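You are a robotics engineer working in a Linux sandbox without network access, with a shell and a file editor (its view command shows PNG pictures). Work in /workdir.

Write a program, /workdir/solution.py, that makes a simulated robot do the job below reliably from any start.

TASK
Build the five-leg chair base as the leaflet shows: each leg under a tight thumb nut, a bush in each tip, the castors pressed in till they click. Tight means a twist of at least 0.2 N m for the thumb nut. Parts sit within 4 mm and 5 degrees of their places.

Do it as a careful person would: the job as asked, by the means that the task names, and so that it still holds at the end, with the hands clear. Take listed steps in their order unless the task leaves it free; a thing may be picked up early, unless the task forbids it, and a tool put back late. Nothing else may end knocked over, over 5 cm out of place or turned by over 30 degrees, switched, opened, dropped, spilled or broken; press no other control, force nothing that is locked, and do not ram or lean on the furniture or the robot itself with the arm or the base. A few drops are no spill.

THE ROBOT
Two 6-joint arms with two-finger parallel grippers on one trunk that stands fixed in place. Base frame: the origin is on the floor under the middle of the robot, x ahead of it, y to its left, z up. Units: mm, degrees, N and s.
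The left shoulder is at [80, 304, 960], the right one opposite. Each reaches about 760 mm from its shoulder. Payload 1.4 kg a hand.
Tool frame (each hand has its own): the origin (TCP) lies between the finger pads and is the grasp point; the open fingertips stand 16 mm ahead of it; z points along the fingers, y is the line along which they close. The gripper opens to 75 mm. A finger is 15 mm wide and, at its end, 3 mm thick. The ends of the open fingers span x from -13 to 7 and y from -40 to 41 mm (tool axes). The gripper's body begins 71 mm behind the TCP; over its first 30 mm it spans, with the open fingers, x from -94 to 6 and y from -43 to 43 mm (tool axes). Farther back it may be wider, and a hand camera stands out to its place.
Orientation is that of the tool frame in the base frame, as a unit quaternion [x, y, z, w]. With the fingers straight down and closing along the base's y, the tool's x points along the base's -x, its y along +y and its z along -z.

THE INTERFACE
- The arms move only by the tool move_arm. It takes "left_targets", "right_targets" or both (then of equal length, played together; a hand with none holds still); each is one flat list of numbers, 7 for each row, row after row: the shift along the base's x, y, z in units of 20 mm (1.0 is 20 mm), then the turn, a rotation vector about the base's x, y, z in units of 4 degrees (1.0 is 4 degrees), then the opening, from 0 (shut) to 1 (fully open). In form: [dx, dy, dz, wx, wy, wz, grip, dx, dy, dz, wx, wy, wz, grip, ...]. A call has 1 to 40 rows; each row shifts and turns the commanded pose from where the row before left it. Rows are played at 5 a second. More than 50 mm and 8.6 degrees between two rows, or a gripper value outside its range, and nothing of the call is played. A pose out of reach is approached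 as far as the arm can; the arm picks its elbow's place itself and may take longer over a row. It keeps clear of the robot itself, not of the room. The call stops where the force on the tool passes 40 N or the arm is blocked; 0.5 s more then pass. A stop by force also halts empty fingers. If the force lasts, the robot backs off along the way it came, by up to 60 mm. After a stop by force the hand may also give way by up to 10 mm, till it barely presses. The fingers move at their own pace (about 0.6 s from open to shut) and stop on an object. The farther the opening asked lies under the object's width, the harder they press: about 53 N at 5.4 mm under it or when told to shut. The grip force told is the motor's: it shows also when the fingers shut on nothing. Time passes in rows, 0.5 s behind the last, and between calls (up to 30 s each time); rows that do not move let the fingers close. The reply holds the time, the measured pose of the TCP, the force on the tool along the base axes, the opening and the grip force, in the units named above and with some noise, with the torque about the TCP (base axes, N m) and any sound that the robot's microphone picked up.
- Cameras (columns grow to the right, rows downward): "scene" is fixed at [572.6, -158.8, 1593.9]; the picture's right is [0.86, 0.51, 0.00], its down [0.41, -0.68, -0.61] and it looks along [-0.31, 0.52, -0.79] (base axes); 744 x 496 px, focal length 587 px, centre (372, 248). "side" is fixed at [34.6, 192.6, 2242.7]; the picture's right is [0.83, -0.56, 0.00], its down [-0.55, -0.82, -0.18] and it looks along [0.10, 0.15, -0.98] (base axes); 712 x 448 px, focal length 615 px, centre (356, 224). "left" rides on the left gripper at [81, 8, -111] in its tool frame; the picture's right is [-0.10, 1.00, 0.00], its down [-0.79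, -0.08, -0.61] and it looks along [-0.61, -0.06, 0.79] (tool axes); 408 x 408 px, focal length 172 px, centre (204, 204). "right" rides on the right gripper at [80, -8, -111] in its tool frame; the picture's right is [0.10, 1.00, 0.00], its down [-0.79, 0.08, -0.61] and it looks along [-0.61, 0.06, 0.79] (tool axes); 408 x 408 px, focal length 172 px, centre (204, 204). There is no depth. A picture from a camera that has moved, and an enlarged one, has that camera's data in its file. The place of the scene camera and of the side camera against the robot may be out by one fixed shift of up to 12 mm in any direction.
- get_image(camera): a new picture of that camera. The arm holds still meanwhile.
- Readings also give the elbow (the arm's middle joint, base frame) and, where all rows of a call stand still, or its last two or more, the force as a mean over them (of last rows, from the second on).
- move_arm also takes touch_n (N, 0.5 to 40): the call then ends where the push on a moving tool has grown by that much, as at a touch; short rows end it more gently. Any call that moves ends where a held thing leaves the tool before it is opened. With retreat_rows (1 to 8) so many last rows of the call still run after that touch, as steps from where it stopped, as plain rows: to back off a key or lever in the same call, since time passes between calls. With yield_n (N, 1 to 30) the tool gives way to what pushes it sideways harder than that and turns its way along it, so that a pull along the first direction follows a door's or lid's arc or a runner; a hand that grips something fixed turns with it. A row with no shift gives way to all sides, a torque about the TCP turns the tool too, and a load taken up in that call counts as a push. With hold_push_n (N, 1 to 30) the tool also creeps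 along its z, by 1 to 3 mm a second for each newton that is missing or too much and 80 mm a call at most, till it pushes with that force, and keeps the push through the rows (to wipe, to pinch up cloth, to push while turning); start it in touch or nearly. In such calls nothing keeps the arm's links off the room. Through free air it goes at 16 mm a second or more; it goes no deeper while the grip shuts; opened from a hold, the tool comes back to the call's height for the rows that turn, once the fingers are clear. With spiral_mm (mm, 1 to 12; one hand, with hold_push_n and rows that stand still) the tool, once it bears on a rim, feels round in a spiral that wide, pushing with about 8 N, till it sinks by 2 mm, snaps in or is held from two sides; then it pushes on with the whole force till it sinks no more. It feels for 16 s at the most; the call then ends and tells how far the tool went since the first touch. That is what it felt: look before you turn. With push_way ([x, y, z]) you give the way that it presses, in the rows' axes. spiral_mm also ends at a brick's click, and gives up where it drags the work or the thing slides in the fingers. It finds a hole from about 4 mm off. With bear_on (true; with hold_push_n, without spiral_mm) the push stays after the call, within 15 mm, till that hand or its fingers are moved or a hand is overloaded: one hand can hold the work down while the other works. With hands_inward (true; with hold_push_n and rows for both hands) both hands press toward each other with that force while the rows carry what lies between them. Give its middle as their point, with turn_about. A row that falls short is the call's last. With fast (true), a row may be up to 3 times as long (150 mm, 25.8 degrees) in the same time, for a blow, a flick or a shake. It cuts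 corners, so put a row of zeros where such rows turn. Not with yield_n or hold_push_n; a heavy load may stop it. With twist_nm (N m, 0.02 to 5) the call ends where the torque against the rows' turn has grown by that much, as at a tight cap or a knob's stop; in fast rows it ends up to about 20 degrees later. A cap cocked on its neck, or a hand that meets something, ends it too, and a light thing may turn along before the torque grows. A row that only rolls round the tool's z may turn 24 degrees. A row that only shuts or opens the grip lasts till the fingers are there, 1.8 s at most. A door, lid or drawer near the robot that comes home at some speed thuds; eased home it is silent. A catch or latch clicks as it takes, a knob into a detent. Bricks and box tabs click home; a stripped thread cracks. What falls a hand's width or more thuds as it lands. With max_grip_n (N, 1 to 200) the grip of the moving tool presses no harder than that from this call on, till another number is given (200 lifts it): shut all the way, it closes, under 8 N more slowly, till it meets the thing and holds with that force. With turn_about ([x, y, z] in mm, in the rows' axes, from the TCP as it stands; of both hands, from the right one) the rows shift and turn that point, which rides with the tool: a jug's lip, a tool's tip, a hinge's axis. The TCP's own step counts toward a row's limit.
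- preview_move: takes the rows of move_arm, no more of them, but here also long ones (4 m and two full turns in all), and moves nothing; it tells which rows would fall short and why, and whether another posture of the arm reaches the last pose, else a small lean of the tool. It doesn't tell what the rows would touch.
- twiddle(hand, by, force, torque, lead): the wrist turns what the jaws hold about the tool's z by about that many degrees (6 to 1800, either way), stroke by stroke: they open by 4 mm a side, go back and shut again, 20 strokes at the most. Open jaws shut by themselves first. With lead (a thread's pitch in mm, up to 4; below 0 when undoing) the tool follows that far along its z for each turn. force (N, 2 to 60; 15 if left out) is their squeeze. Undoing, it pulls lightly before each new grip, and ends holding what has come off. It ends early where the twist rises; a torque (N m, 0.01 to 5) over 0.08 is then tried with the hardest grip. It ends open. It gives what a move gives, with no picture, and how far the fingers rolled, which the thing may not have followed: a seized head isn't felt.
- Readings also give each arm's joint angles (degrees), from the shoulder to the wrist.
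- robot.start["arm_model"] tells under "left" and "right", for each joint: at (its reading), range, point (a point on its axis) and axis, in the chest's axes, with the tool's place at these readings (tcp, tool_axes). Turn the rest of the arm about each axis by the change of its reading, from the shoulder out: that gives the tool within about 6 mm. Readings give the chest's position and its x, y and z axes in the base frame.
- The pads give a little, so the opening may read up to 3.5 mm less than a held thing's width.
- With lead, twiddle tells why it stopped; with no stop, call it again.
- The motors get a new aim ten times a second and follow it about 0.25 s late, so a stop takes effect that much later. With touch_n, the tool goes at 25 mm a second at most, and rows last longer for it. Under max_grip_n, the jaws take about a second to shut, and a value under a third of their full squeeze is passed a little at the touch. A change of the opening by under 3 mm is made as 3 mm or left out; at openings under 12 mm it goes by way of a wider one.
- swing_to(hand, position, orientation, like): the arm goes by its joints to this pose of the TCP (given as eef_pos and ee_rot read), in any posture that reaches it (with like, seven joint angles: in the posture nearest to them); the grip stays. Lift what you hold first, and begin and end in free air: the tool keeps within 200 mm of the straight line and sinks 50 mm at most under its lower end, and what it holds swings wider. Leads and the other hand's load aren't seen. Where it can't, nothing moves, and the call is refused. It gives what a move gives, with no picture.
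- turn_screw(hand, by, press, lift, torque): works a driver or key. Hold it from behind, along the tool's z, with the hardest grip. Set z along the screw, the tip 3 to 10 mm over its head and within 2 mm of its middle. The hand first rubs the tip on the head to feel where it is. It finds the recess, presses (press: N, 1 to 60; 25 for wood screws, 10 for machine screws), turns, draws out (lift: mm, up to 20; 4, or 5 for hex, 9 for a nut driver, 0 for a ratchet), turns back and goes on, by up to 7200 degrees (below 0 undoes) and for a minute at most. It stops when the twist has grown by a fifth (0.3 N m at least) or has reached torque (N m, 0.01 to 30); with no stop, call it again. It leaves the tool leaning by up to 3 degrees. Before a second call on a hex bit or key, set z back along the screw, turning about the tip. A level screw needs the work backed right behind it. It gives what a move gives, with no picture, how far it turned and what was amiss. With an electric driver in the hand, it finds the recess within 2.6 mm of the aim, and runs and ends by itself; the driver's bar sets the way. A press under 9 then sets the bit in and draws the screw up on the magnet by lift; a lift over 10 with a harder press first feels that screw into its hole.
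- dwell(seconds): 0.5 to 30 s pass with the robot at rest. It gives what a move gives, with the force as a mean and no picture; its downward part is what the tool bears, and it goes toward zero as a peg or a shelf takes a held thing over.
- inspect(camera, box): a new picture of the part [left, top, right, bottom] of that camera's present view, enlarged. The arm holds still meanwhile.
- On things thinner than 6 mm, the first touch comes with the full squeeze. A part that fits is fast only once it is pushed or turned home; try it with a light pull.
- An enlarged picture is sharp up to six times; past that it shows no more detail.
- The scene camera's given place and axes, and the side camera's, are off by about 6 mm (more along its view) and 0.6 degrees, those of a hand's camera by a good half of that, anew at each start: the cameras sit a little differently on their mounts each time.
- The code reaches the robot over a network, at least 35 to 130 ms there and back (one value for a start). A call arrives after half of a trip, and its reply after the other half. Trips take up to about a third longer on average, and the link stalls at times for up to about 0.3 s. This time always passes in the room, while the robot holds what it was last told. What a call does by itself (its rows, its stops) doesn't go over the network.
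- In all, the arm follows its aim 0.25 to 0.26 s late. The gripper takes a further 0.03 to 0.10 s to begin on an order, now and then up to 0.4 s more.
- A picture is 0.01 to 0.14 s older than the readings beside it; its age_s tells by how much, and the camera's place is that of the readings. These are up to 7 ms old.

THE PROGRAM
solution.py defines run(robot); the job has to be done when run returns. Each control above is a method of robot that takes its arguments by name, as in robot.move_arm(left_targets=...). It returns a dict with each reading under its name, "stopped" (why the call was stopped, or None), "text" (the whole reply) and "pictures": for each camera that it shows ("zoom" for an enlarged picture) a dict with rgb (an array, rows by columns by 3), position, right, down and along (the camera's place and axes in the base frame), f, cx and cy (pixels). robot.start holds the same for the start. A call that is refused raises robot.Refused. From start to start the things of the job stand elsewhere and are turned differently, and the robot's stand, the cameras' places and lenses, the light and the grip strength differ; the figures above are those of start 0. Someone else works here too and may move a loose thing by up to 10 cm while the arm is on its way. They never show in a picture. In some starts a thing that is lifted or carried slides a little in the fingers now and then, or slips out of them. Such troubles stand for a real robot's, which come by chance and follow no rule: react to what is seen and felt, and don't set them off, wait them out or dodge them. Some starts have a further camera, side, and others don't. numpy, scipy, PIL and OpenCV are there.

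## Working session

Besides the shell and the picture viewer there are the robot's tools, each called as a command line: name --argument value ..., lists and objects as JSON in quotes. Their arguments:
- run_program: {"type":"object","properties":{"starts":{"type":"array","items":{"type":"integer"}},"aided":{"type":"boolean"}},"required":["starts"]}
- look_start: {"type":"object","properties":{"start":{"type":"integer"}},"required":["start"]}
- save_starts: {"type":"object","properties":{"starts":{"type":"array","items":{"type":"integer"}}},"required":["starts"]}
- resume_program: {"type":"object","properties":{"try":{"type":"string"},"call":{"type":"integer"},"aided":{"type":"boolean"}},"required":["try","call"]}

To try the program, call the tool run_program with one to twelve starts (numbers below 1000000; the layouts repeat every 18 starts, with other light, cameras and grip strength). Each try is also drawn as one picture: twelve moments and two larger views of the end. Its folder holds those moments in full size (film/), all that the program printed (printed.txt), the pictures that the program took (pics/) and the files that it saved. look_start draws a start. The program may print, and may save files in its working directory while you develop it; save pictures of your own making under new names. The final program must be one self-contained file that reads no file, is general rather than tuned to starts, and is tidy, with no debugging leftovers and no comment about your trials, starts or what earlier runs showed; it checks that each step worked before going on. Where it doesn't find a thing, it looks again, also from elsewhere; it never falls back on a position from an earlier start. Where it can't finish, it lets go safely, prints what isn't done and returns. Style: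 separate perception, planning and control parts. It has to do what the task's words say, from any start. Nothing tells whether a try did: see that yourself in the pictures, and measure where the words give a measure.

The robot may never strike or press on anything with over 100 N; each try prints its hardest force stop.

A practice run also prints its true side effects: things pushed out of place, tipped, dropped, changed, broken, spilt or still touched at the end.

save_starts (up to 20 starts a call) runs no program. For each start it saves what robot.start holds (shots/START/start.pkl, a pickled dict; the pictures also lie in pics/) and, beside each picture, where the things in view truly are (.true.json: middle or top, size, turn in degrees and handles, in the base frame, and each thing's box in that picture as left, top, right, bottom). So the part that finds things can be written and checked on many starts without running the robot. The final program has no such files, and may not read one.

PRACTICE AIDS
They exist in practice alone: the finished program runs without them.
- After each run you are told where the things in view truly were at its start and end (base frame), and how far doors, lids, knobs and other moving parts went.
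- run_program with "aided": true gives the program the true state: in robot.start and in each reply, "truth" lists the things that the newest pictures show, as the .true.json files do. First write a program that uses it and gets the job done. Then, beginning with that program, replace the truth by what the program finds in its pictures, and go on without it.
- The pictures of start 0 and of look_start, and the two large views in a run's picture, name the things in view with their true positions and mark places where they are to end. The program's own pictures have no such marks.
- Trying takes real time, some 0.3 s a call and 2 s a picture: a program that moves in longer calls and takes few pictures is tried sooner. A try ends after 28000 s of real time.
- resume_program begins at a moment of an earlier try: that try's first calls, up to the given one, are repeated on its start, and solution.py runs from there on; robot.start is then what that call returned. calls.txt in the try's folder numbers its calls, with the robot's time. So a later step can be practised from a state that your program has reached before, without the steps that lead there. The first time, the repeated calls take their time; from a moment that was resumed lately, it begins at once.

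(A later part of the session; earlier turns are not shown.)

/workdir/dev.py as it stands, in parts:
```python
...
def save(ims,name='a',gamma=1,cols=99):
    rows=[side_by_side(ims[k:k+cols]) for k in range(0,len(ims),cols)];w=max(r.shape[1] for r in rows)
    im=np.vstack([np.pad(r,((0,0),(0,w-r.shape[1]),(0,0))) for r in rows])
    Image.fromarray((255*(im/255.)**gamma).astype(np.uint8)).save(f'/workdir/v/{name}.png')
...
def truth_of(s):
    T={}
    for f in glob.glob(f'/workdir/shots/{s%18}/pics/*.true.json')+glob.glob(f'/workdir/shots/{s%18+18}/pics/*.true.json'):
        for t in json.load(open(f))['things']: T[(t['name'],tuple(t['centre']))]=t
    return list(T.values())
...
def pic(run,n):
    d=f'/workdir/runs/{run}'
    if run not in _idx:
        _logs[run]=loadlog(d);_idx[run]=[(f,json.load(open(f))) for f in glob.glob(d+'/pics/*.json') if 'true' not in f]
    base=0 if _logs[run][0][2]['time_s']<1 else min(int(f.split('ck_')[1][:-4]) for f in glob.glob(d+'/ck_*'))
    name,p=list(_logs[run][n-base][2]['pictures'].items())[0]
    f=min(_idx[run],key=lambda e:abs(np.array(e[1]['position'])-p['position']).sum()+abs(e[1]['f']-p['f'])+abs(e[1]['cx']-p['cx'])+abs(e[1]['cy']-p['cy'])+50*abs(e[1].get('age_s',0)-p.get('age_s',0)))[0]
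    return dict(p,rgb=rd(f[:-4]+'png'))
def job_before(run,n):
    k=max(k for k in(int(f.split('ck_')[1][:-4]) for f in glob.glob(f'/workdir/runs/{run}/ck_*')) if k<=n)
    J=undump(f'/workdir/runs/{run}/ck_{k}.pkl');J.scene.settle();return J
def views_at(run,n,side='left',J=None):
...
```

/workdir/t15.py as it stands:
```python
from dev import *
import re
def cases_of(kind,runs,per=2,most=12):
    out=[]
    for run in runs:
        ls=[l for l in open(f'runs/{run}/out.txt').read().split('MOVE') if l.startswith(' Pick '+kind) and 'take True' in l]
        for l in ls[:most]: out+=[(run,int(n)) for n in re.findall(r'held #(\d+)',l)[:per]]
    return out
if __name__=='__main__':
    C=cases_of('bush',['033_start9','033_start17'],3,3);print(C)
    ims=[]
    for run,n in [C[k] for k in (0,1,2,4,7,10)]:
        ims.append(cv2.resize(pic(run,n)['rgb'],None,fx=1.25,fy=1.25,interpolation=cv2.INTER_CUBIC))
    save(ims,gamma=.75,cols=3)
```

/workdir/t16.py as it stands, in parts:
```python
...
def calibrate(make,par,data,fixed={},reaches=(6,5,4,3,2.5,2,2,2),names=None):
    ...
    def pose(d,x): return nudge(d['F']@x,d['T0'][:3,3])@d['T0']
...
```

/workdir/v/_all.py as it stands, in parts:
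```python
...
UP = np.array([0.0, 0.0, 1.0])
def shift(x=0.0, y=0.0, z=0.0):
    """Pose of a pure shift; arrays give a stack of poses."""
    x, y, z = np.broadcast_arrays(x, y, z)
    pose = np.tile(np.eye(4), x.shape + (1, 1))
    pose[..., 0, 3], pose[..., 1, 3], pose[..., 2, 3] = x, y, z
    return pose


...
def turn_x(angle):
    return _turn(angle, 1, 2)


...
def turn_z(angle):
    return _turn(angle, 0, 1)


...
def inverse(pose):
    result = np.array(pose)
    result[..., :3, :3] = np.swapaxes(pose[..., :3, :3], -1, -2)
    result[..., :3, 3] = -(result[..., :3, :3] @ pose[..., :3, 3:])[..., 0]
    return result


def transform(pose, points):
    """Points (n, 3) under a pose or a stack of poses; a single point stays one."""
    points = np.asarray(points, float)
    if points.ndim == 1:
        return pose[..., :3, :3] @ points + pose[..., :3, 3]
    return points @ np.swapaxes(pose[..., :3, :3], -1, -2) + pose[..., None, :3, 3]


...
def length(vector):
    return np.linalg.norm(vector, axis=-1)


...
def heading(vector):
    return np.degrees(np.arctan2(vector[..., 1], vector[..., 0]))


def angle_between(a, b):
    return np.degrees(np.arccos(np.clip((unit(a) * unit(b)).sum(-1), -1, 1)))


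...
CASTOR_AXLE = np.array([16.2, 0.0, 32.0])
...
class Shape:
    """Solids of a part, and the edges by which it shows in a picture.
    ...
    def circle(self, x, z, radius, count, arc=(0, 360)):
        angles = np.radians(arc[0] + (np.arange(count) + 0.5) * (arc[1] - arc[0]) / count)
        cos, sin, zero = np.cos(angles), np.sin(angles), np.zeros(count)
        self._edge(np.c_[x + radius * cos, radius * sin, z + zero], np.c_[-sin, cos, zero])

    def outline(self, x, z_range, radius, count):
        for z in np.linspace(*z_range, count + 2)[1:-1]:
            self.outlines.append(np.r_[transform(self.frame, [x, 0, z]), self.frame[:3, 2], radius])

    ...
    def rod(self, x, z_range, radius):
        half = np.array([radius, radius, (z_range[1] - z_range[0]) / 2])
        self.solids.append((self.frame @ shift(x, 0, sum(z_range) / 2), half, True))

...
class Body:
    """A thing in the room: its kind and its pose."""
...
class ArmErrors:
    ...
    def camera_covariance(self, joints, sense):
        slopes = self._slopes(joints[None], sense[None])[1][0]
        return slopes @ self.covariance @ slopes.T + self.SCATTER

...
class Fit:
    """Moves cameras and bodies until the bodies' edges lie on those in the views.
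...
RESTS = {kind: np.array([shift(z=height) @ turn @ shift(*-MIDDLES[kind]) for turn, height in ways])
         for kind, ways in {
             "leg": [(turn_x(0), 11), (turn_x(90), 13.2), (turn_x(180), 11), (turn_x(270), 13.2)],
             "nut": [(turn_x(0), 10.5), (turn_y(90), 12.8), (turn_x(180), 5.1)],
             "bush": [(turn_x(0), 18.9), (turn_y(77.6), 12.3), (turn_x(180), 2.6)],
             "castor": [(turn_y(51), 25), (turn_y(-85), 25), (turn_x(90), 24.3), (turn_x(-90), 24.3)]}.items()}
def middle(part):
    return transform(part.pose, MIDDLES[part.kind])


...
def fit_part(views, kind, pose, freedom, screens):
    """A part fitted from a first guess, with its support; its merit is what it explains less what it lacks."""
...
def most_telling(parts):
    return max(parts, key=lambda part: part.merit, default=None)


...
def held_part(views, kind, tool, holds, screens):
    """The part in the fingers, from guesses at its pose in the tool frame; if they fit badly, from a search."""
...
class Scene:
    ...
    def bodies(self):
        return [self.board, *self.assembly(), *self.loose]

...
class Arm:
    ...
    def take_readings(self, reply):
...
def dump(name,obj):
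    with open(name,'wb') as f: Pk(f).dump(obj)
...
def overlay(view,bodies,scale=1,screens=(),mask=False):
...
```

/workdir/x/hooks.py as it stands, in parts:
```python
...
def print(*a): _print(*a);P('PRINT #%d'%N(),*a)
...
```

```bash
cd /workdir; cat t16.py; echo ------; cat t17.py; echo -----; cat t18.py; ls runs | sed 's/_start.*//' | uniq -c | tr '\n' ' '; ls runs | grep 033
```

```text
from t15 import *
from scipy.optimize import least_squares
def gather(kind,runs,most=4,per=2):
    data=[]
    for run in runs:
        ls=[l for l in open(f'runs/{run}/out.txt').read().split('MOVE') if l.startswith(' Pick '+kind) and 'take True' in l][:most]
        for l in ls:
            n=int(re.findall(r'recheck #(\d+)',l)[0]);J,arm,V=views_at(run,n);S=J.scene
            fit=Fit(V[:1],[S.board,S.hub],{V[0].camera:np.linalg.cholesky(arm.errors.camera_covariance(arm.joints,arm.sense))},screens=S.bodies()+[S.mount])
            c=np.array(re.findall(r'\[([^\]]*)\]',l)[0].split(),float);p=min(S.loose,key=lambda p:length(middle(p)-c))
            q=refit(V if kind=='leg' else V[-1:],p,[b for b in S.bodies() if b is not p])
            if q.support>.8 and abs(q.position[2]-S.level)<.3 and kind!='castor': data.append(dict(tag=(run,n,'board'),V=V[-1:],T=q.pose,F=np.diag([9,9,.4,.1,.1,9*(kind=='leg')]),S=[b for b in S.bodies() if b is not p]))
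            m=choose_hold(l,J,kind,p)
            for n in re.findall(r'held #(\d+)',l)[:per]:
                J,arm,V=views_at(run,int(n),J=J)
                q=max((held_part(V,kind,arm.tool,[h],[]) for h in m),key=lambda q:q.merit)
                q=held_part(V,kind,arm.tool,[inverse(arm.tool)@q.pose],[])
                if q.support>.7: data.append(dict(tag=(run,int(n),'held'),V=V[1:],T=q.pose,F=np.diag([9,9,9,9,9,9*(kind not in ROUND)]),S=[],tool=arm.tool))
    return data
def choose_hold(l,J,kind,p):
    run=[r for r in _logs if l in open(f'runs/{r}/out.txt').read()][0];n=int(re.findall(r'lower #(\d+)',l)[0])
    r=_logs[run][n][2];side='left' if ' l t' in l.split('\n')[0] else 'right';arm=J.shop.arms[side];arm.take_readings(r);arm.correction=np.eye(4)
    h=inverse(arm.tool)@p.pose;d=transform(h,MIDDLES[kind])
    if kind in ROUND: h=shift(-1.5-d[0],-d[1],9.5-d[2])@h
    else: h=shift(y=-d[1])@h
    return [h]
from dev import _logs
def calibrate(make,par,data,fixed={},reaches=(6,5,4,3,2.5,2,2,2),names=None):
    par=np.array(par,float);k=len(par)
    for d in data: d['T0']=d['T'];d['x']=np.zeros(6)
    def pose(d,x): return nudge(d['F']@x,d['T0'][:3,3])@d['T0']
    for it,reach in enumerate(reaches):
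        s=make(par);M=[]
        for d in data:
            T=pose(d,d['x']);b=Body('x',T,s);sol=b.solids()+[so for o in d['S'] for so in o.solids()];m=[]
            for v in d['V']:
                eye=transform(inverse(T),v.camera.position);pts,tan=s.edges(eye);pl=transform(T,pts)
                keep=np.flatnonzero(v.shows(v.project(pl),3)&~blocked(pl+DEPTH*unit(v.camera.position-pl),v.camera.position,sol))
                if len(keep): m.append((v,eye,keep,*match_edges(v,pl[keep],tan[keep]@T[:3,:3].T,reach)))
            M.append(m)
        def res(x):
            s=make(x[:k]);out=[(x[:k]-par)*(30 if it<1 else 2),[(x[i]-v)*100 for i,v in fixed.items()]]
            for j,(d,m) in enumerate(zip(data,M)):
                y=x[k+6*j:k+6*j+6];T=pose(d,y);out.append(y*.6)
                for v,eye,keep,pl,nm,w in m: out.append(((v.project(transform(T,s.edges(eye)[0][keep]))-pl)*nm).sum(1)*np.sqrt(w))
            return np.concatenate(out)
        r=least_squares(res,np.r_[par,np.concatenate([d['x'] for d in data])],loss='cauchy',f_scale=max(reach/4,.6),max_nfev=5);par=r.x[:k]
        for j,d in enumerate(data): d['x']=r.x[k+6*j:k+6*j+6]
    print(*['%s %.2f'%e for e in zip(names.split(),par)],'cost %.0f'%r.cost)
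    for d in data: d['T']=pose(d,d['x'])
    return par
DEPTH=.6
def crop(d,s,size=230):
    v=d['V'][0];b=Body('nut',d['T'],s);im=overlay(v,[b],2);u=v.project(b.points());u=u[v.shows(u)];c=(2*u.mean(0)).astype(int)
    return np.pad(im,((size,size),(size,size),(0,0)))[c[1]:c[1]+2*size,c[0]:c[0]+2*size]
def report(data,at):
    for d in data:
        if 'tool' in d: H=inverse(d['tool'])@d['T'];print(d['tag'],transform(H,at),H[:3,2]*57.3)
        else: print(d['tag'],d['F']@d['x'])
def bush(p):
    rA,rB,zB,zF,rC,rD,zD,rE,zE=p;s=Shape();H=22
    s.rod(0,(zF,zB),rB);s.rod(0,(zB,H),rA);s.rod(0,(0,zF),rE);s.outline(0,(zF,zB),rB,3);s.outline(0,(zE,zF),rE,8)
    for r,z,n in((rA,H,48),(rB,zB,48),(rB,zF,48),(rC,H,30),(rD,zD,30),(rE,zE,30)): s.circle(0,z,r,n)
    s.solids[0]=(shift(z=(zF+zB-1)/2),np.array([rB,rB,(zB-1-zF)/2]),True);s.solids.pop(1)
    return s
def nut(p):
    rA,rB,zB,rC,rD,zD,rK,zK=p;s=Shape();H=16
    s.rod(0,(zK,zB-.5),rB)
    for r,z,n in((rA,H,48),(rB,zB,48),(rC,H,30),(rD,zD,30),(rK,zK,48)): s.circle(0,z,r,n)
    return s
if __name__=='__main__':
    runs=['033_start9','033_start17']
    D=gather('bush',runs,3)
    for d in D: d['T']=d['T']@shift(z=-.5*('tool' in d))
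    p=calibrate(bush,[11.6,12.04,21.5,16.8,6.5,5.5,21,8.45,1.2],D,names='rA rB zB zF rC rD zD rE zE');report(D,[0,0,19.4])
    ims=[crop(D[k],bush(p)) for k in(1,5,7)]
    D=gather('nut',runs+['033_start2'],2,1)
    p=calibrate(nut,[12.5,13,15.55,5.03,4.42,15.3,13.45,6.2],D,names='rA rB zB rC rD zD rK zK');report(D,[0,0,11])
    save(ims+[crop(D[k],nut(p)) for k in(0,1,2)],gamma=.8,cols=3)
------
from t16 import *
def leg(p):
    w,x0,rH,rH2,zH2,x2,rO,rS,rS2,zS2,zE=p;s=Shape();H=22
    s.block((x0,x2),(-w,w),(0,H-1.3));s.rod(x2,(0,H-1.3),rO);s.outline(x2,(2,H),rO,6)
    for z in (H-zE,zE):
        for y in(-w,w): s.line([x0,y,z],[61,y,z],40)
        s.line([x0,-w,z],[x0,w,z],12)
    s.circle(x2,zE,rO,24,(-120,120));s.circle(x2,H,rO,36,(-120,120))
    for x,r,z,n in((LEG_HOLE,rH,H,24),(LEG_HOLE,rH2,zH2,24),(x2,rS,H,36),(x2,rS2,zS2,36)): s.circle(x,z,r,n)
    return s
def seatviews(run,ns,place):
    out=[]
    for n in ns:
        J,arm,V=views_at(run,n);S=J.scene
        Fit(V[:1],[S.board,S.hub],{V[0].camera:np.linalg.cholesky(arm.errors.camera_covariance(arm.joints,arm.sense)),S.hub:sliding(1,.5)},screens=S.bodies()+[S.mount])
        Fit(V,[S.board,S.hub],{V[0].camera:np.linalg.cholesky(arm.errors.camera_covariance(arm.joints,arm.sense)),S.hub:sliding(1,.5)},(5,3,2,2),screens=S.bodies()+[S.mount])
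        arm.correct(V[0].camera);T=S.seat('leg',place)
        sc=[Body('bush',arm.tool@shift(-1.5,0,28)@turn_y(180),SHAPES['bush'])]
        q=fit_part(V[:1],'leg',T,sliding(1,1),sc);q=fit_part(V[1:],'leg',q.pose,sliding(1,.2),sc);print(run,n,'%.2f'%q.support,difference(q.pose,T))
        out.append(dict(tag=(run,n,'seat'),V=V[1:],T=q.pose,F=np.diag([9,9,.4,.1,.1,1.]),S=sc))
    return out
if __name__=='__main__':
    D=gather('leg',['033_start9','033_start2','033_start17','033_start16'],2,2)
    D+=seatviews('033_start9',[536,646],2)+seatviews('033_start9',[673],4)+seatviews('033_start17',[717],2)
    p=calibrate(leg,[12.45,-83.5,5.1,4.5,21.3,69.3,14.4,9.5,8.55,21,.3],D,names='w x0 rH rH2 zH2 x2 rO rS rS2 zS2 zE',reaches=(5,4,3,2.5,2,2,2));report(D,[-22,0,11])
    save([overlay(D[k]['V'][0],[Body('nut',D[k]['T'],leg(p))],1.25) for k in(0,1,2,-1,-2,-4)],gamma=.6,cols=3)
-----
from dev import *
ims=[]
for run,n in [('033_start9',140),('033_start9',171),('033_start9',111),('033_start9',278),('033_start9',329),('033_start9',342)]:
    ims.append(cv2.resize(pic(run,n)['rgb'],None,fx=1.25,fy=1.25,interpolation=cv2.INTER_CUBIC))
save(ims,gamma=.6,cols=3)
      1 002       1 003       1 005       3 006       2 007       1 008       1 009       1 010       1 011       1 012       1 013       1 014       1 015       1 016       1 017       1 018       1 019       1 020       1 021       1 022       1 023       1 024       1 025      11 027       9 028       9 029       2 030       2 031       2 032       6 033 033_start0
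033_start16
033_start17
033_start2
033_start4
033_start9
```

```bash
cd /workdir; python - <<'E'
from dev import *
seen=set()
for s in (0,1,5):
  for t in truth_of(s):
    if t['name'] not in seen or 'castor' in t['name']: seen.add(t['name']);print(s,{k:v for k,v in t.items() if k not in('box',)})
E
```

```text
0 {'name': 'base hub', 'centre': [241.0, 523.0, 779.0], 'size': [394.0, 375.0, 60.0], 'yaw': -45.0, 'tilt': 0, 'foot_top_z': [749.0, 809.0]}
0 {'name': 'base leg', 'centre': [-105.0, 664.0, 760.0], 'size': [168.0, 28.0, 22.0], 'yaw': -45.0, 'tilt': 0, 'foot_top_z': [749.0, 771.0]}
0 {'name': 'castor bush', 'centre': [343.0, 187.0, 760.0], 'size': [24.0, 23.0, 22.0], 'yaw': -45.0, 'tilt': 0, 'foot_top_z': [749.0, 771.0]}
0 {'name': 'castor bush', 'centre': [467.0, 316.0, 760.0], 'size': [24.0, 23.0, 22.0], 'yaw': -121.0, 'tilt': 0, 'foot_top_z': [749.0, 771.0]}
0 {'name': 'castor bush', 'centre': [441.0, 258.0, 760.0], 'size': [24.0, 23.0, 22.0], 'yaw': -156.0, 'tilt': 0, 'foot_top_z': [749.0, 771.0]}
0 {'name': 'castor bush', 'centre': [555.0, 477.0, 760.0], 'size': [24.0, 23.0, 22.0], 'yaw': 115.0, 'tilt': 0, 'foot_top_z': [749.0, 771.0]}
0 {'name': 'castor bush', 'centre': [462.0, 378.0, 760.0], 'size': [24.0, 23.0, 22.0], 'yaw': 104.0, 'tilt': 0, 'foot_top_z': [749.0, 771.0]}
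0 {'name': 'thumb nut', 'centre': [301.0, 230.0, 757.0], 'size': [27.0, 27.0, 16.0], 'yaw': -45.0, 'tilt': 0, 'foot_top_z': [749.0, 765.0]}
0 {'name': 'braked castor', 'centre': [383.0, 83.0, 773.0], 'size': [45.0, 18.0, 71.0], 'yaw': 125.0, 'tilt': 103, 'foot_top_z': [756.0, 790.0]}
0 {'name': 'braked castor', 'centre': [457.0, 202.0, 788.0], 'size': [45.0, 18.0, 71.0], 'yaw': 45.0, 'tilt': 3, 'foot_top_z': [751.0, 825.0]}
1 {'name': 'castor bush', 'centre': [294.0, -105.0, 760.0], 'size': [24.0, 23.0, 22.0], 'yaw': -20.0, 'tilt': 0, 'foot_top_z': [749.0, 771.0]}
1 {'name': 'castor bush', 'centre': [468.0, -72.0, 760.0], 'size': [24.0, 23.0, 22.0], 'yaw': -31.0, 'tilt': 0, 'foot_top_z': [749.0, 771.0]}
1 {'name': 'castor bush', 'centre': [357.0, -100.0, 760.0], 'size': [24.0, 23.0, 22.0], 'yaw': -84.0, 'tilt': 0, 'foot_top_z': [749.0, 771.0]}
1 {'name': 'castor bush', 'centre': [710.0, -40.0, 750.0], 'size': [24.0, 23.0, 22.0], 'yaw': -120.0, 'tilt': 77, 'foot_top_z': [733.0, 767.0]}
1 {'name': 'castor bush', 'centre': [633.0, -75.0, 760.0], 'size': [24.0, 23.0, 22.0], 'yaw': -15.0, 'tilt': 0, 'foot_top_z': [749.0, 771.0]}
1 {'name': 'braked castor', 'centre': [337.0, -162.0, 783.0], 'size': [45.0, 18.0, 71.0], 'yaw': -85.0, 'tilt': 8, 'foot_top_z': [745.0, 821.0]}
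1 {'name': 'braked castor', 'centre': [416.0, -180.0, 788.0], 'size': [45.0, 18.0, 71.0], 'yaw': 0.0, 'tilt': 3, 'foot_top_z': [751.0, 825.0]}
5 {'name': 'castor bush', 'centre': [336.0, -27.0, 760.0], 'size': [24.0, 23.0, 22.0], 'yaw': -3.0, 'tilt': 0, 'foot_top_z': [749.0, 771.0]}
5 {'name': 'castor bush', 'centre': [360.0, -147.0, 760.0], 'size': [24.0, 23.0, 22.0], 'yaw': 40.0, 'tilt': 0, 'foot_top_z': [749.0, 771.0]}
5 {'name': 'castor bush', 'centre': [747.0, -195.0, 751.0], 'size': [24.0, 23.0, 22.0], 'yaw': 67.0, 'tilt': 0, 'foot_top_z': [740.0, 762.0]}
5 {'name': 'castor bush', 'centre': [536.0, -137.0, 760.0], 'size': [24.0, 23.0, 22.0], 'yaw': 71.0, 'tilt': 0, 'foot_top_z': [749.0, 771.0]}
5 {'name': 'castor bush', 'centre': [583.0, -44.0, 760.0], 'size': [24.0, 23.0, 22.0], 'yaw': -148.0, 'tilt': 0, 'foot_top_z': [749.0, 771.0]}
5 {'name': 'braked castor', 'centre': [433.0, -319.0, 762.0], 'size': [45.0, 18.0, 71.0], 'yaw': -131.0, 'tilt': 90, 'foot_top_z': [740.0, 785.0]}
5 {'name': 'braked castor', 'centre': [416.0, -180.0, 788.0], 'size': [45.0, 18.0, 71.0], 'yaw': 0.0, 'tilt': 3, 'foot_top_z': [751.0, 825.0]}
```

```bash
cd /workdir; cat t15.py | head -30; grep -c "Pick castor" runs/03*/out.txt; grep -n "castor" runs/033_start9/out.txt | head -12; grep -n "take True" runs/03[0-2]*/out.txt | head -20; cat runs/032*/out.txt | grep -A12 "Pick castor" | cut -c1-170 | head -50
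```

```text
from dev import *
import re
def cases_of(kind,runs,per=2,most=12):
    out=[]
    for run in runs:
        ls=[l for l in open(f'runs/{run}/out.txt').read().split('MOVE') if l.startswith(' Pick '+kind) and 'take True' in l]
        for l in ls[:most]: out+=[(run,int(n)) for n in re.findall(r'held #(\d+)',l)[:per]]
    return out
if __name__=='__main__':
    C=cases_of('bush',['033_start9','033_start17'],3,3);print(C)
    ims=[]
    for run,n in [C[k] for k in (0,1,2,4,7,10)]:
        ims.append(cv2.resize(pic(run,n)['rgb'],None,fx=1.25,fy=1.25,interpolation=cv2.INTER_CUBIC))
    save(ims,gamma=.75,cols=3)
runs/030_start2/out.txt:0
runs/030_start4/out.txt:0
runs/031_start2/out.txt:0
runs/031_start4/out.txt:0
runs/032_start2/out.txt:0
runs/032_start4/out.txt:0
runs/033_start0/out.txt:0
runs/033_start16/out.txt:0
runs/033_start17/out.txt:0
runs/033_start2/out.txt:0
runs/033_start4/out.txt:0
runs/033_start9/out.txt:30
164:MOVE Pick castor [ 478 -183  793] t6 109/0.79 c20 r t24 J5+4 J6+18 el100 op67
165:  recheck #714 True [-10.6 -1.3 50.6 -174.9 -0.7 -35.6] cam[-1.2 0.7 -0.5 0.1 -0.1 0.1] castor 0.84[-0.0 -0.7 0.0 -0.5]
168:MOVE Pick castor [ 402 -183  792] t4 110/0.78 c20 r t26 J5+6 J6+21 el122 op67
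169:  recheck #717 True [-0.5 -0.3 0.7 0.6 -0.1 -0.4] cam[-0.9 0.3 -0.5 -0.0 -0.2 -0.1] castor 0.82[0.5 -0.7 0.0 -0.5]
176:  recheck #737 True [-12.0 20.7 44.6 77.9 -132.1 93.3] cam[-0.1 0.7 0.5 -0.1 -0.0 0.1] castor 0.81[0.5 -1.7 0.0 0.7]
178:MOVE Pick castor [ 547 -284  755] t50 99/0.65 c21 r t10 J5-1 J6+16 el52 op67
179:  recheck #740 True [0.8 -0.8 1.8 -0.6 1.7 0.2] cam[-0.8 -0.5 0.8 -0.3 -0.0 -0.0] castor 0.74[1.9 -0.9 0.0 1.0]
183:MOVE Pick castor [ 554 -183  793] t5 110/0.79 c22 r t35 J5+5 J6+15 el91 op67
184:  recheck #761 True [-12.3 -1.1 49.3 -174.1 0.2 -43.3] cam[-1.1 0.9 -0.7 -0.1 -0.2 0.0] castor 0.83[0.5 0.3 0.0 0.0]
187:MOVE Pick castor [ 548 -285  754] t50 108/0.70 c24 r t40 J5+9 J6+16 el103 op67
188:  recheck #764 True [1.3 -0.2 1.4 0.7 1.0 1.0] cam[0.2 -1.3 -0.6 -0.4 -0.3 -0.2] castor 0.75[2.9 -0.3 0.0 0.7]
195:  recheck #788 True [-2.1 -0.7 0.4 -0.2 0.5 1.4] cam[-0.2 1.1 0.5 0.0 -0.1 0.2] castor 0.82[-1.7 0.0 0.0 1.2]
runs/032_start2/out.txt:150:  take True w24.7/24.9 [-13.6 -3.2 -3.9 7.6 -12.0 2.5]
runs/032_start2/out.txt:170:  take True w24.7/24.9 [0.5 0.0 0.9 -0.4 -0.1 0.1]
runs/032_start2/out.txt:185:  take True w24.7/24.9 [-0.1 0.1 -0.2 0.3 -0.6 -0.1]
runs/032_start2/out.txt:197:  take True w24.7/24.9 [0.6 0.3 0.2 -0.1 -0.3 -0.2]
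runs/032_start2/out.txt:221:  take True w24.7/24.9 [1.3 0.2 -0.5 -0.3 0.9 -0.3]
runs/032_start2/out.txt:238:  take True w24.3/24.9 [4.8 0.1 -4.7 0.1 4.8 -0.1]
runs/032_start2/out.txt:263:  take True w24.3/24.9 [1.1 0.1 0.5 -0.2 -0.1 -0.2]
runs/032_start2/out.txt:298:  take True w24.3/24.9 [-0.2 0.2 0.9 -0.2 0.2 0.1]
runs/032_start2/out.txt:324:  take True w24.7/24.9 [-0.2 -0.1 -0.7 0.3 1.2 -0.3]
runs/032_start2/out.txt:334:  take True w24.7/24.9 [-1.3 -0.0 0.4 -0.1 -0.2 -0.2]
runs/032_start4/out.txt:148:  take True w24.7/24.9 [-9.9 -0.2 -4.3 -0.1 -9.2 0.4]
runs/032_start4/out.txt:163:  take True w24.7/24.9 [2.4 -0.1 -0.5 0.2 -0.9 0.4]
runs/032_start4/out.txt:183:  take True w24.7/24.9 [1.5 0.1 -0.7 -0.0 0.4 -0.1]
runs/032_start4/out.txt:198:  take True w24.5/24.9 [1.2 0.3 6.4 -0.3 1.4 -0.5]
runs/032_start4/out.txt:224:  take True w24.7/24.9 [0.2 0.2 -3.7 0.2 -2.4 -0.1]
```

```bash
cd /workdir; sed -n 164,215p runs/033_start9/out.txt | cut -c1-200; grep -h "held" runs/033_start9/out.txt | tail -32 | cut -c1-60 | tr '\n' ';' | cut -c1-1500
```

```text
MOVE Pick castor [ 478 -183  793] t6 109/0.79 c20 r t24 J5+4 J6+18 el100 op67
  recheck #714 True [-10.6 -1.3 50.6 -174.9 -0.7 -35.6] cam[-1.2 0.7 -0.5 0.1 -0.1 0.1] castor 0.84[-0.0 -0.7 0.0 -0.5]
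  take False w67.0/48.6
CK 714 t1282 cpu115
MOVE Pick castor [ 402 -183  792] t4 110/0.78 c20 r t26 J5+6 J6+21 el122 op67
  recheck #717 True [-0.5 -0.3 0.7 0.6 -0.1 -0.4] cam[-0.9 0.3 -0.5 -0.0 -0.2 -0.1] castor 0.82[0.5 -0.7 0.0 -0.5]
  lower #721 [-0.8 0.6 -0.6 -0.4 0.3 0.2]
  held #725 0.79 [-2.1 0.8 1.5 -0.3 -1.8 0.8] 
  take True w48.3/48.6 [-3.1 0.8 1.4 -0.3 -2.1 0.8]
  dest None [315. -35. 755.] t51 r t23 J5+17 J6-55 el80
  held #728 0.79 [-0.3 -0.3 0.4 0.4 -0.6 0.4] 
  lower #732 [0.4 0.8 0.6 0.7 0.7 -0.3]
  recheck #737 True [-12.0 20.7 44.6 77.9 -132.1 93.3] cam[-0.1 0.7 0.5 -0.1 -0.0 0.1] castor 0.81[0.5 -1.7 0.0 0.7]
CK 737 t1316 cpu118
MOVE Pick castor [ 547 -284  755] t50 99/0.65 c21 r t10 J5-1 J6+16 el52 op67
  recheck #740 True [0.8 -0.8 1.8 -0.6 1.7 0.2] cam[-0.8 -0.5 0.8 -0.3 -0.0 -0.0] castor 0.74[1.9 -0.9 0.0 1.0]
PRINT #746 trouble: the hand met something on its way down
survey #758 1 missing [-1, 0, 0, 0] weak []
CK 758 t1350 cpu125
MOVE Pick castor [ 554 -183  793] t5 110/0.79 c22 r t35 J5+5 J6+15 el91 op67
  recheck #761 True [-12.3 -1.1 49.3 -174.1 0.2 -43.3] cam[-1.1 0.9 -0.7 -0.1 -0.2 0.0] castor 0.83[0.5 0.3 0.0 0.0]
  take False w67.0/48.6
CK 761 t1360 cpu127
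MOVE Pick castor [ 548 -285  754] t50 108/0.70 c24 r t40 J5+9 J6+16 el103 op67
  recheck #764 True [1.3 -0.2 1.4 0.7 1.0 1.0] cam[0.2 -1.3 -0.6 -0.4 -0.3 -0.2] castor 0.75[2.9 -0.3 0.0 0.7]
  lower #767 [-0.9 -0.8 0.2 0.1 0.4 0.1]
  held #771 0.72 [-1.0 -0.3 0.9 1.2 -1.7 -0.5] 
  take True w48.6/48.6 [-1.0 -0.3 2.0 1.2 -2.0 -0.5]
  dest None [364. -71. 755.] t51 r t37 J5-20 J6-20 el121
  held #774 0.78 [-0.3 0.3 0.2 0.7 -0.0 -0.0] 
  lower #783 [1.0 0.7 1.5 0.6 0.2 0.1]
  recheck #788 True [-2.1 -0.7 0.4 -0.2 0.5 1.4] cam[-0.2 1.1 0.5 0.0 -0.1 0.2] castor 0.82[-1.7 0.0 0.0 1.2]
CK 788 t1398 cpu130
MOVE Pick castor [380 -40 764] t51 108/0.70 c9 l t41 J5-40 J6-82 el77 op67
  recheck #792 True [29.0 51.2 34.3 -42.1 -79.3 154.9] cam[1.6 0.5 -0.5 0.5 -0.1 -0.2] castor 0.90[-0.8 -0.0 0.0 -1.2]
  take False w66.0/48.6
CK 792 t1413 cpu132
MOVE Pick castor [380 -40 764] t111 127/0.70 c25 l t11 J5+11 J6-67 el46 op67
  recheck #795 True [-9.9 -17.8 9.2 31.2 -17.6 -0.0] cam[2.5 0.6 0.4 0.3 -0.2 -0.2] castor 0.71[-0.2 -0.1 0.0 0.4]
  take False w66.0/48.6
CK 795 t1418 cpu133
MOVE Pick castor [380 -41 765] t147 134/0.70 c41 l t38 J5+38 J6-45 el34 op67
  recheck #798 True [-19.5 -33.7 -43.1 65.1 117.5 -118.6] cam[2.3 0.6 0.5 0.2 -0.6 0.1] castor 0.71[-0.5 0.1 0.0 0.4]
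  take False w66.0/48.6
CK 798 t1422 cpu135
MOVE Pick castor [380 -41 766] t50 141/0.70 c8 l t50 J5-49 J6-85 el79 op67
  recheck #801 True [31.5 55.8 29.7 -37.8 -67.8 161.9] cam[3.4 3.2 -0.2 0.6 -0.1 0.1] castor 0.85[1.2 1.5 0.0 0.0]
  take False w66.0/48.6
CK 801 t1429 cpu136
MOVE Pick castor [380 -40 765] t101 141/0.70 c22 l t11 J5+11 J6-67 el47 op67
  recheck #804 True [-12.1 -22.0 13.7 40.1 -22.5 0.0] cam[2.1 1.3 -0.0 0.4 -0.1 -0.1] castor 0.66[-0.1 -0.5 0.0 -0.1]
  take False w66.0/48.6
  held #342 0.87 [1.2 -0.2 -1.0 -0.0 2.8 0.0] ;  held #345 0.86 [1.1 -0.1 -1.2 -0.1 0.8 0.0] ;  held #349 0.87 [0.5 0.0 -0.6 0.0 0.5 -0.0] ;  held #429 0.80 [0.5 -0.1 -0.7 -0.0 0.4 0.0] ;  held #432 0.79 [0.9 0.0 0.5 -0.0 2.6 0.0] ;  held #435 0.76 [0.6 -0.1 -0.8 -0.2 -0.0 0.0] ;  held #441 0.81 [0.9 -0.0 -1.0 -0.2 0.5 0.0] ;  held #447 0.85 [0.9 0.6 -0.8 -0.1 0.6 0.0] ;  held #533 0.89 [-0.8 0.1 0.4 -0.3 0.5 0.2] ;  held #536 0.99 [0.1 0.0 -0.1 -0.2 0.1 0.0] ;  held #539 0.97 [0.0 0.0 -0.1 -0.1 0.0 0.0] ;  held #568 1.00 [-0.1 0.0 0.1 -0.1 0.0 0.0] ;  held #571 1.00 [0.0 0.0 -0.0 -0.1 -0.0 0.0] ;  held #611 1.00 [-0.1 -0.0 0.0 0.0 -0.2 0.0] ;  held #614 0.97 [-0.1 -0.0 0.0 0.0 -0.1 0.0] ;  held #642 0.97 [0.8 0.0 -0.4 -0.1 -1.1 0.2] ;  held #646 0.88 [0.2 0.0 -0.2 -0.1 0.1 -0.0] ;  held #649 0.89 [0.0 -0.0 -0.0 -0.0 0.0 0.0] ;  held #670 0.92 [-0.3 0.6 -1.4 -1.4 -0.4 0.5] ;  held #673 0.83 [0.4 0.1 -0.1 -0.2 2.3 0.1] ;  held #676 0.88 [-0.2 -0.0 -0.2 -0.1 -2.2 0.0] ;  held #689 0.89 [0.1 -0.0 -0.2 0.1 0.0 -0.0] ;  held #692 0.87 [0.0 -0.0 0.0 -0.0 -0.1 0.0] ;  held #725 0.79 [-2.1 0.8 1.5 -0.3 -1.8 0.8] ;  held #728 0.79 [-0.3 -0.3 0.4 0.4 -0.6 0.4] ;  held #771 0.72 [-1.0 -0.3 0.9 1.2 -1.7 -0.5] ;  held #774 0.78 [-0.3 0.3 0.2 0.7 -0.0 -0.0] ;  held #816 0.44 [1.5 -0.3 -2.1 -1.1 5.2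 -2.1] ;  held #821 0.45 [-5.1 -0.1 -4.4 3.9 -6.6 -3.6] ;  held #824 0.66 [6.6 -1.9 5.2 5.0 14.1 -4.1] ;  held #883 0.71 [-9.1 -0.7 -6.1 -1.8 17.9 -1.6] ;  held #886 0.64 [-0.2 0.2 0.2 0.2 -0.3 -
```

```bash
cd /workdir; python - <<'E'
from dev import *
ims=[]
for n in (714,717,725,737,740,771,788,792):
    ims.append(pic('033_start9',n)['rgb'])
save(ims,gamma=.55,cols=4)
E
```

```text
(no output)
```

View /workdir/v/a.png

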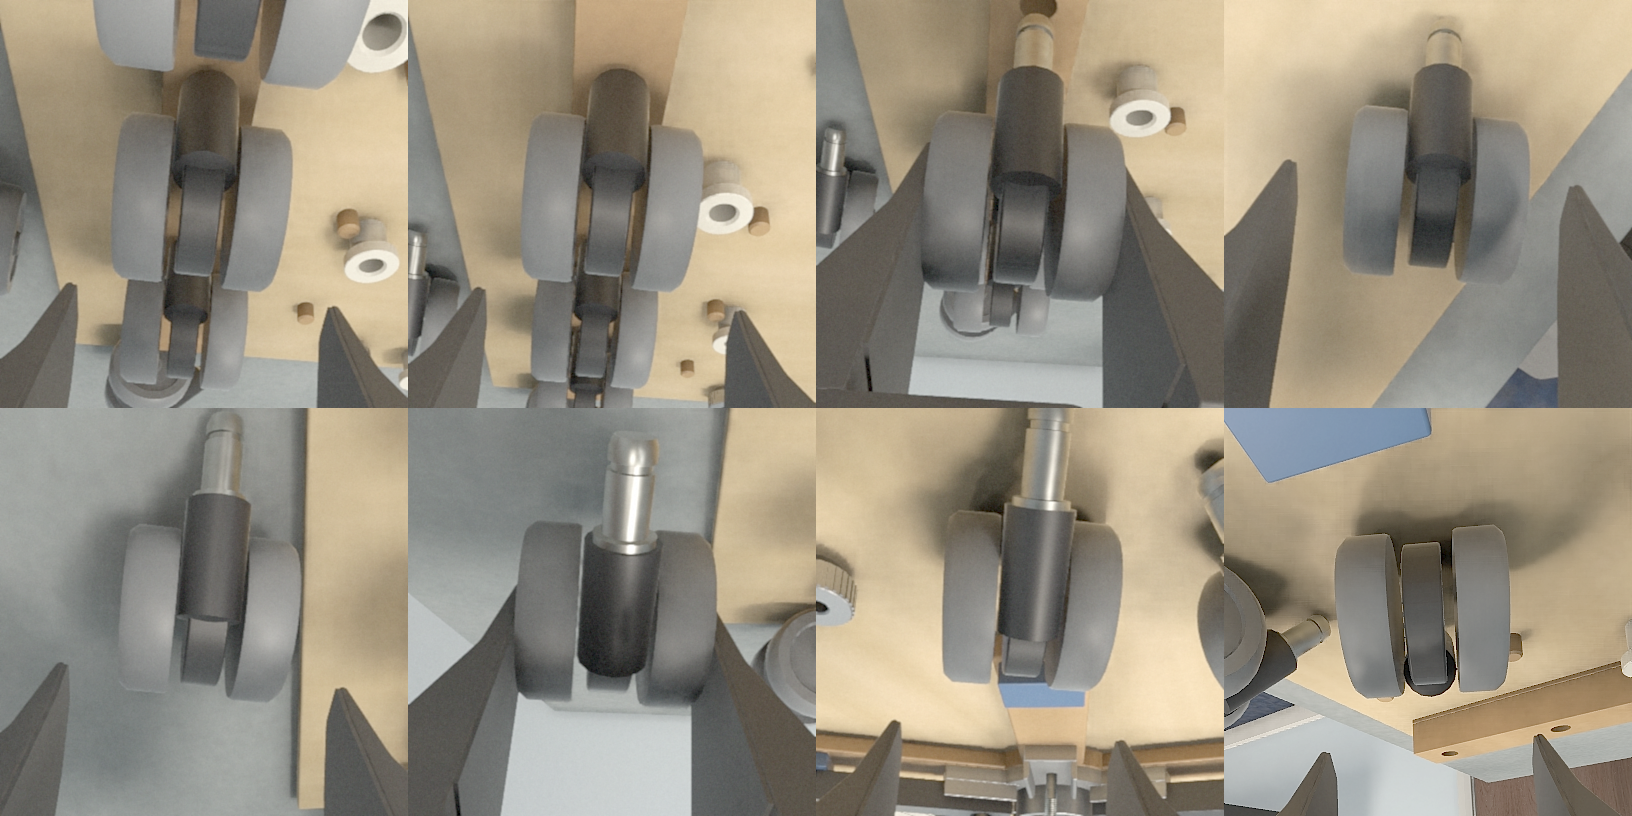

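```bash
cd /workdir; cat > t19.py <<'E'
from t16 import *
def castor(p):
    ax,az,yi,yo,R,Ri,Ro,hw,hr,pr,pt,pb,cr,sr,gz,tz,tr,dish=p;s=Shape()
    for side in(-1,1):
        s.frame=shift(ax,0,az)@turn_x(90*side)
        s.rod(0,(yi,yo),min(Ri,Ro)-.3);s.rod(0,(yi+3,yo-3),R-.3);s.outline(0,(yi+2,yo-2),R,4)
        s.circle(0,yi,Ri,48);s.circle(0,yo,Ro,48);s.circle(0,yo,dish,24)
        s.rod(0,(0,hw),hr);s.outline(0,(0,hw),hr,2);s.circle(0,hw,hr,40)
    s.frame=np.eye(4)
    s.rod(0,(pb,pt),pr);s.outline(0,(pb,pt),pr,10);s.circle(0,pt,pr,24);s.circle(0,pb,pr,24)
    s.rod(0,(0,pb),cr);s.circle(0,0,cr,20)
    s.rod(0,(tz+2,0),sr);s.outline(0,(tz+2,0),sr,8);s.circle(0,gz,sr,16);s.circle(0,tz,tr,16)
    return s
names='ax az yi yo R Ri Ro hw hr pr pt pb cr sr gz tz tr dish'
run='033_start9';D=[]
def known(n):
    J,arm,V=views_at(run,n);S=J.scene
    Fit(V[:1],[S.board,S.hub],{V[0].camera:np.linalg.cholesky(arm.errors.camera_covariance(arm.joints,arm.sense))},screens=S.bodies()+[S.mount]);return J,arm,V,S
for n,c in [(714,[478,-183]),(717,[402,-183]),(761,[554,-183]),(740,[547,-284]),(764,[548,-285]),(737,[328,-27]),(788,[380,-40]),(792,[380,-40])]:
    J,arm,V,S=known(n)
    if n in(737,788):
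        near=min(job_before(run,n).scene.loose,key=lambda p:length(middle(p)[:2]-c));m=middle(near);h=heading(near.pose[:3,1])-90
        cand=[shift(m[0],m[1],S.level)@turn_z(h+f)@RESTS['castor'][0] for f in(0,180)]
    else: cand=[min((p for p in S.loose if p.kind=='castor'),key=lambda p:length(middle(p)[:2]-c)).pose]
    q=most_telling(fit_part(V[1:],'castor',T,np.diag([4,4,1,1,1,6]),[]) for T in cand);print(n,'%.2f'%q.support,middle(q))
    D.append(dict(tag=n,V=V[1:],T=q.pose,F=np.diag([9,9,9,5,5,5.]),S=[S.board],lev=S.level))
for n,m in[(725,1),(728,1),(771,5),(774,5)]:
    J,arm,V=views_at(run,n);r=_logs[run][721 if m==1 else 767][2];t=arm.tool;arm.take_readings(r)
    h=inverse(arm.tool)@D[1 if m==1 else 4]['T'];h=shift(y=-transform(h,CASTOR_AXLE)[1])@h
    q=held_part(V,'castor',t,[h],[]);print(n,'%.2f'%q.support)
    D.append(dict(tag=n,V=V[1:],T=q.pose,F=np.diag([9,9,9,5,5,5.]),S=[],tool=t))
from dev import _logs
pickle.dump([(d['T']) for d in D],open('v/cT.pkl','wb'))
p=calibrate(castor,[16,31,9.6,24.3,25,24.2,24,5.5,21,8.6,33,2,6.8,5.3,-16,-21,3.6,16.5],D,fixed={3:24.4},names=names,reaches=(6,5,4,3,2.5,2,2,2))
for d in D:
    a=transform(d['T'],[p[0],0,p[1]])
    print(d['tag'],*([transform(inverse(d['tool']),a)] if 'tool' in d else ['axle %.1f root %.1f tilt %.1f'%(a[2]-d['lev'],d['T'][2,3]-d['lev'],angle_between(d['T'][:3,2],UP))]))
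save([overlay(D[k]['V'][0],[Body('nut',D[k]['T'],castor(p))],1.25) for k in(1,3,5,7,8,10)],gamma=.55,cols=3)
E
sed -i 's/^from t16 import \*$/from t16 import *\nfrom dev import _logs/' t19.py; time OMP_NUM_THREADS=1 python t19.py
```

```text
714 0.80 [ 477.61 -183.41  792.93]
717 0.78 [ 401.13 -184.05  792.91]
761 0.78 [ 553.74 -183.01  793.11]
740 0.78 [ 548.18 -284.86  755.45]
764 0.78 [ 547.5  -284.85  756.06]
737 0.79 [298.06  -6.22 763.96]
788 0.83 [379.9  -40.44 764.27]
792 0.82 [379.65 -40.61 764.2 ]
725 0.79
728 0.77
771 0.73
774 0.76
ax 16.81 az 30.74 yi 9.73 yo 24.38 R 24.86 Ri 24.15 Ro 22.93 hw 5.72 hr 20.90 pr 9.02 pt 33.74 pb 1.78 cr 7.43 sr 5.42 gz -16.12 tz -21.21 tr 4.43 dish 16.50 cost 287
714 axle 55.8 root 76.4 tilt 154.5
717 axle 55.7 root 25.8 tilt 3.2
761 axle 56.1 root 74.2 tilt 149.6
740 axle 18.7 root 10.2 tilt 47.3
764 axle 19.0 root 10.6 tilt 47.6
737 axle 27.7 root 18.8 tilt 46.7
788 axle 27.1 root 18.7 tilt 47.5
792 axle 26.9 root 52.3 tilt 107.8
725 [-10.     0.01  11.02]
728 [-9.92 -0.01 10.96]
771 [-2.41 -0.2  15.98]
774 [-2.57 -0.2  16.15]
real	0m10.350s
user	0m9.845s
sys	0m0.267s
```

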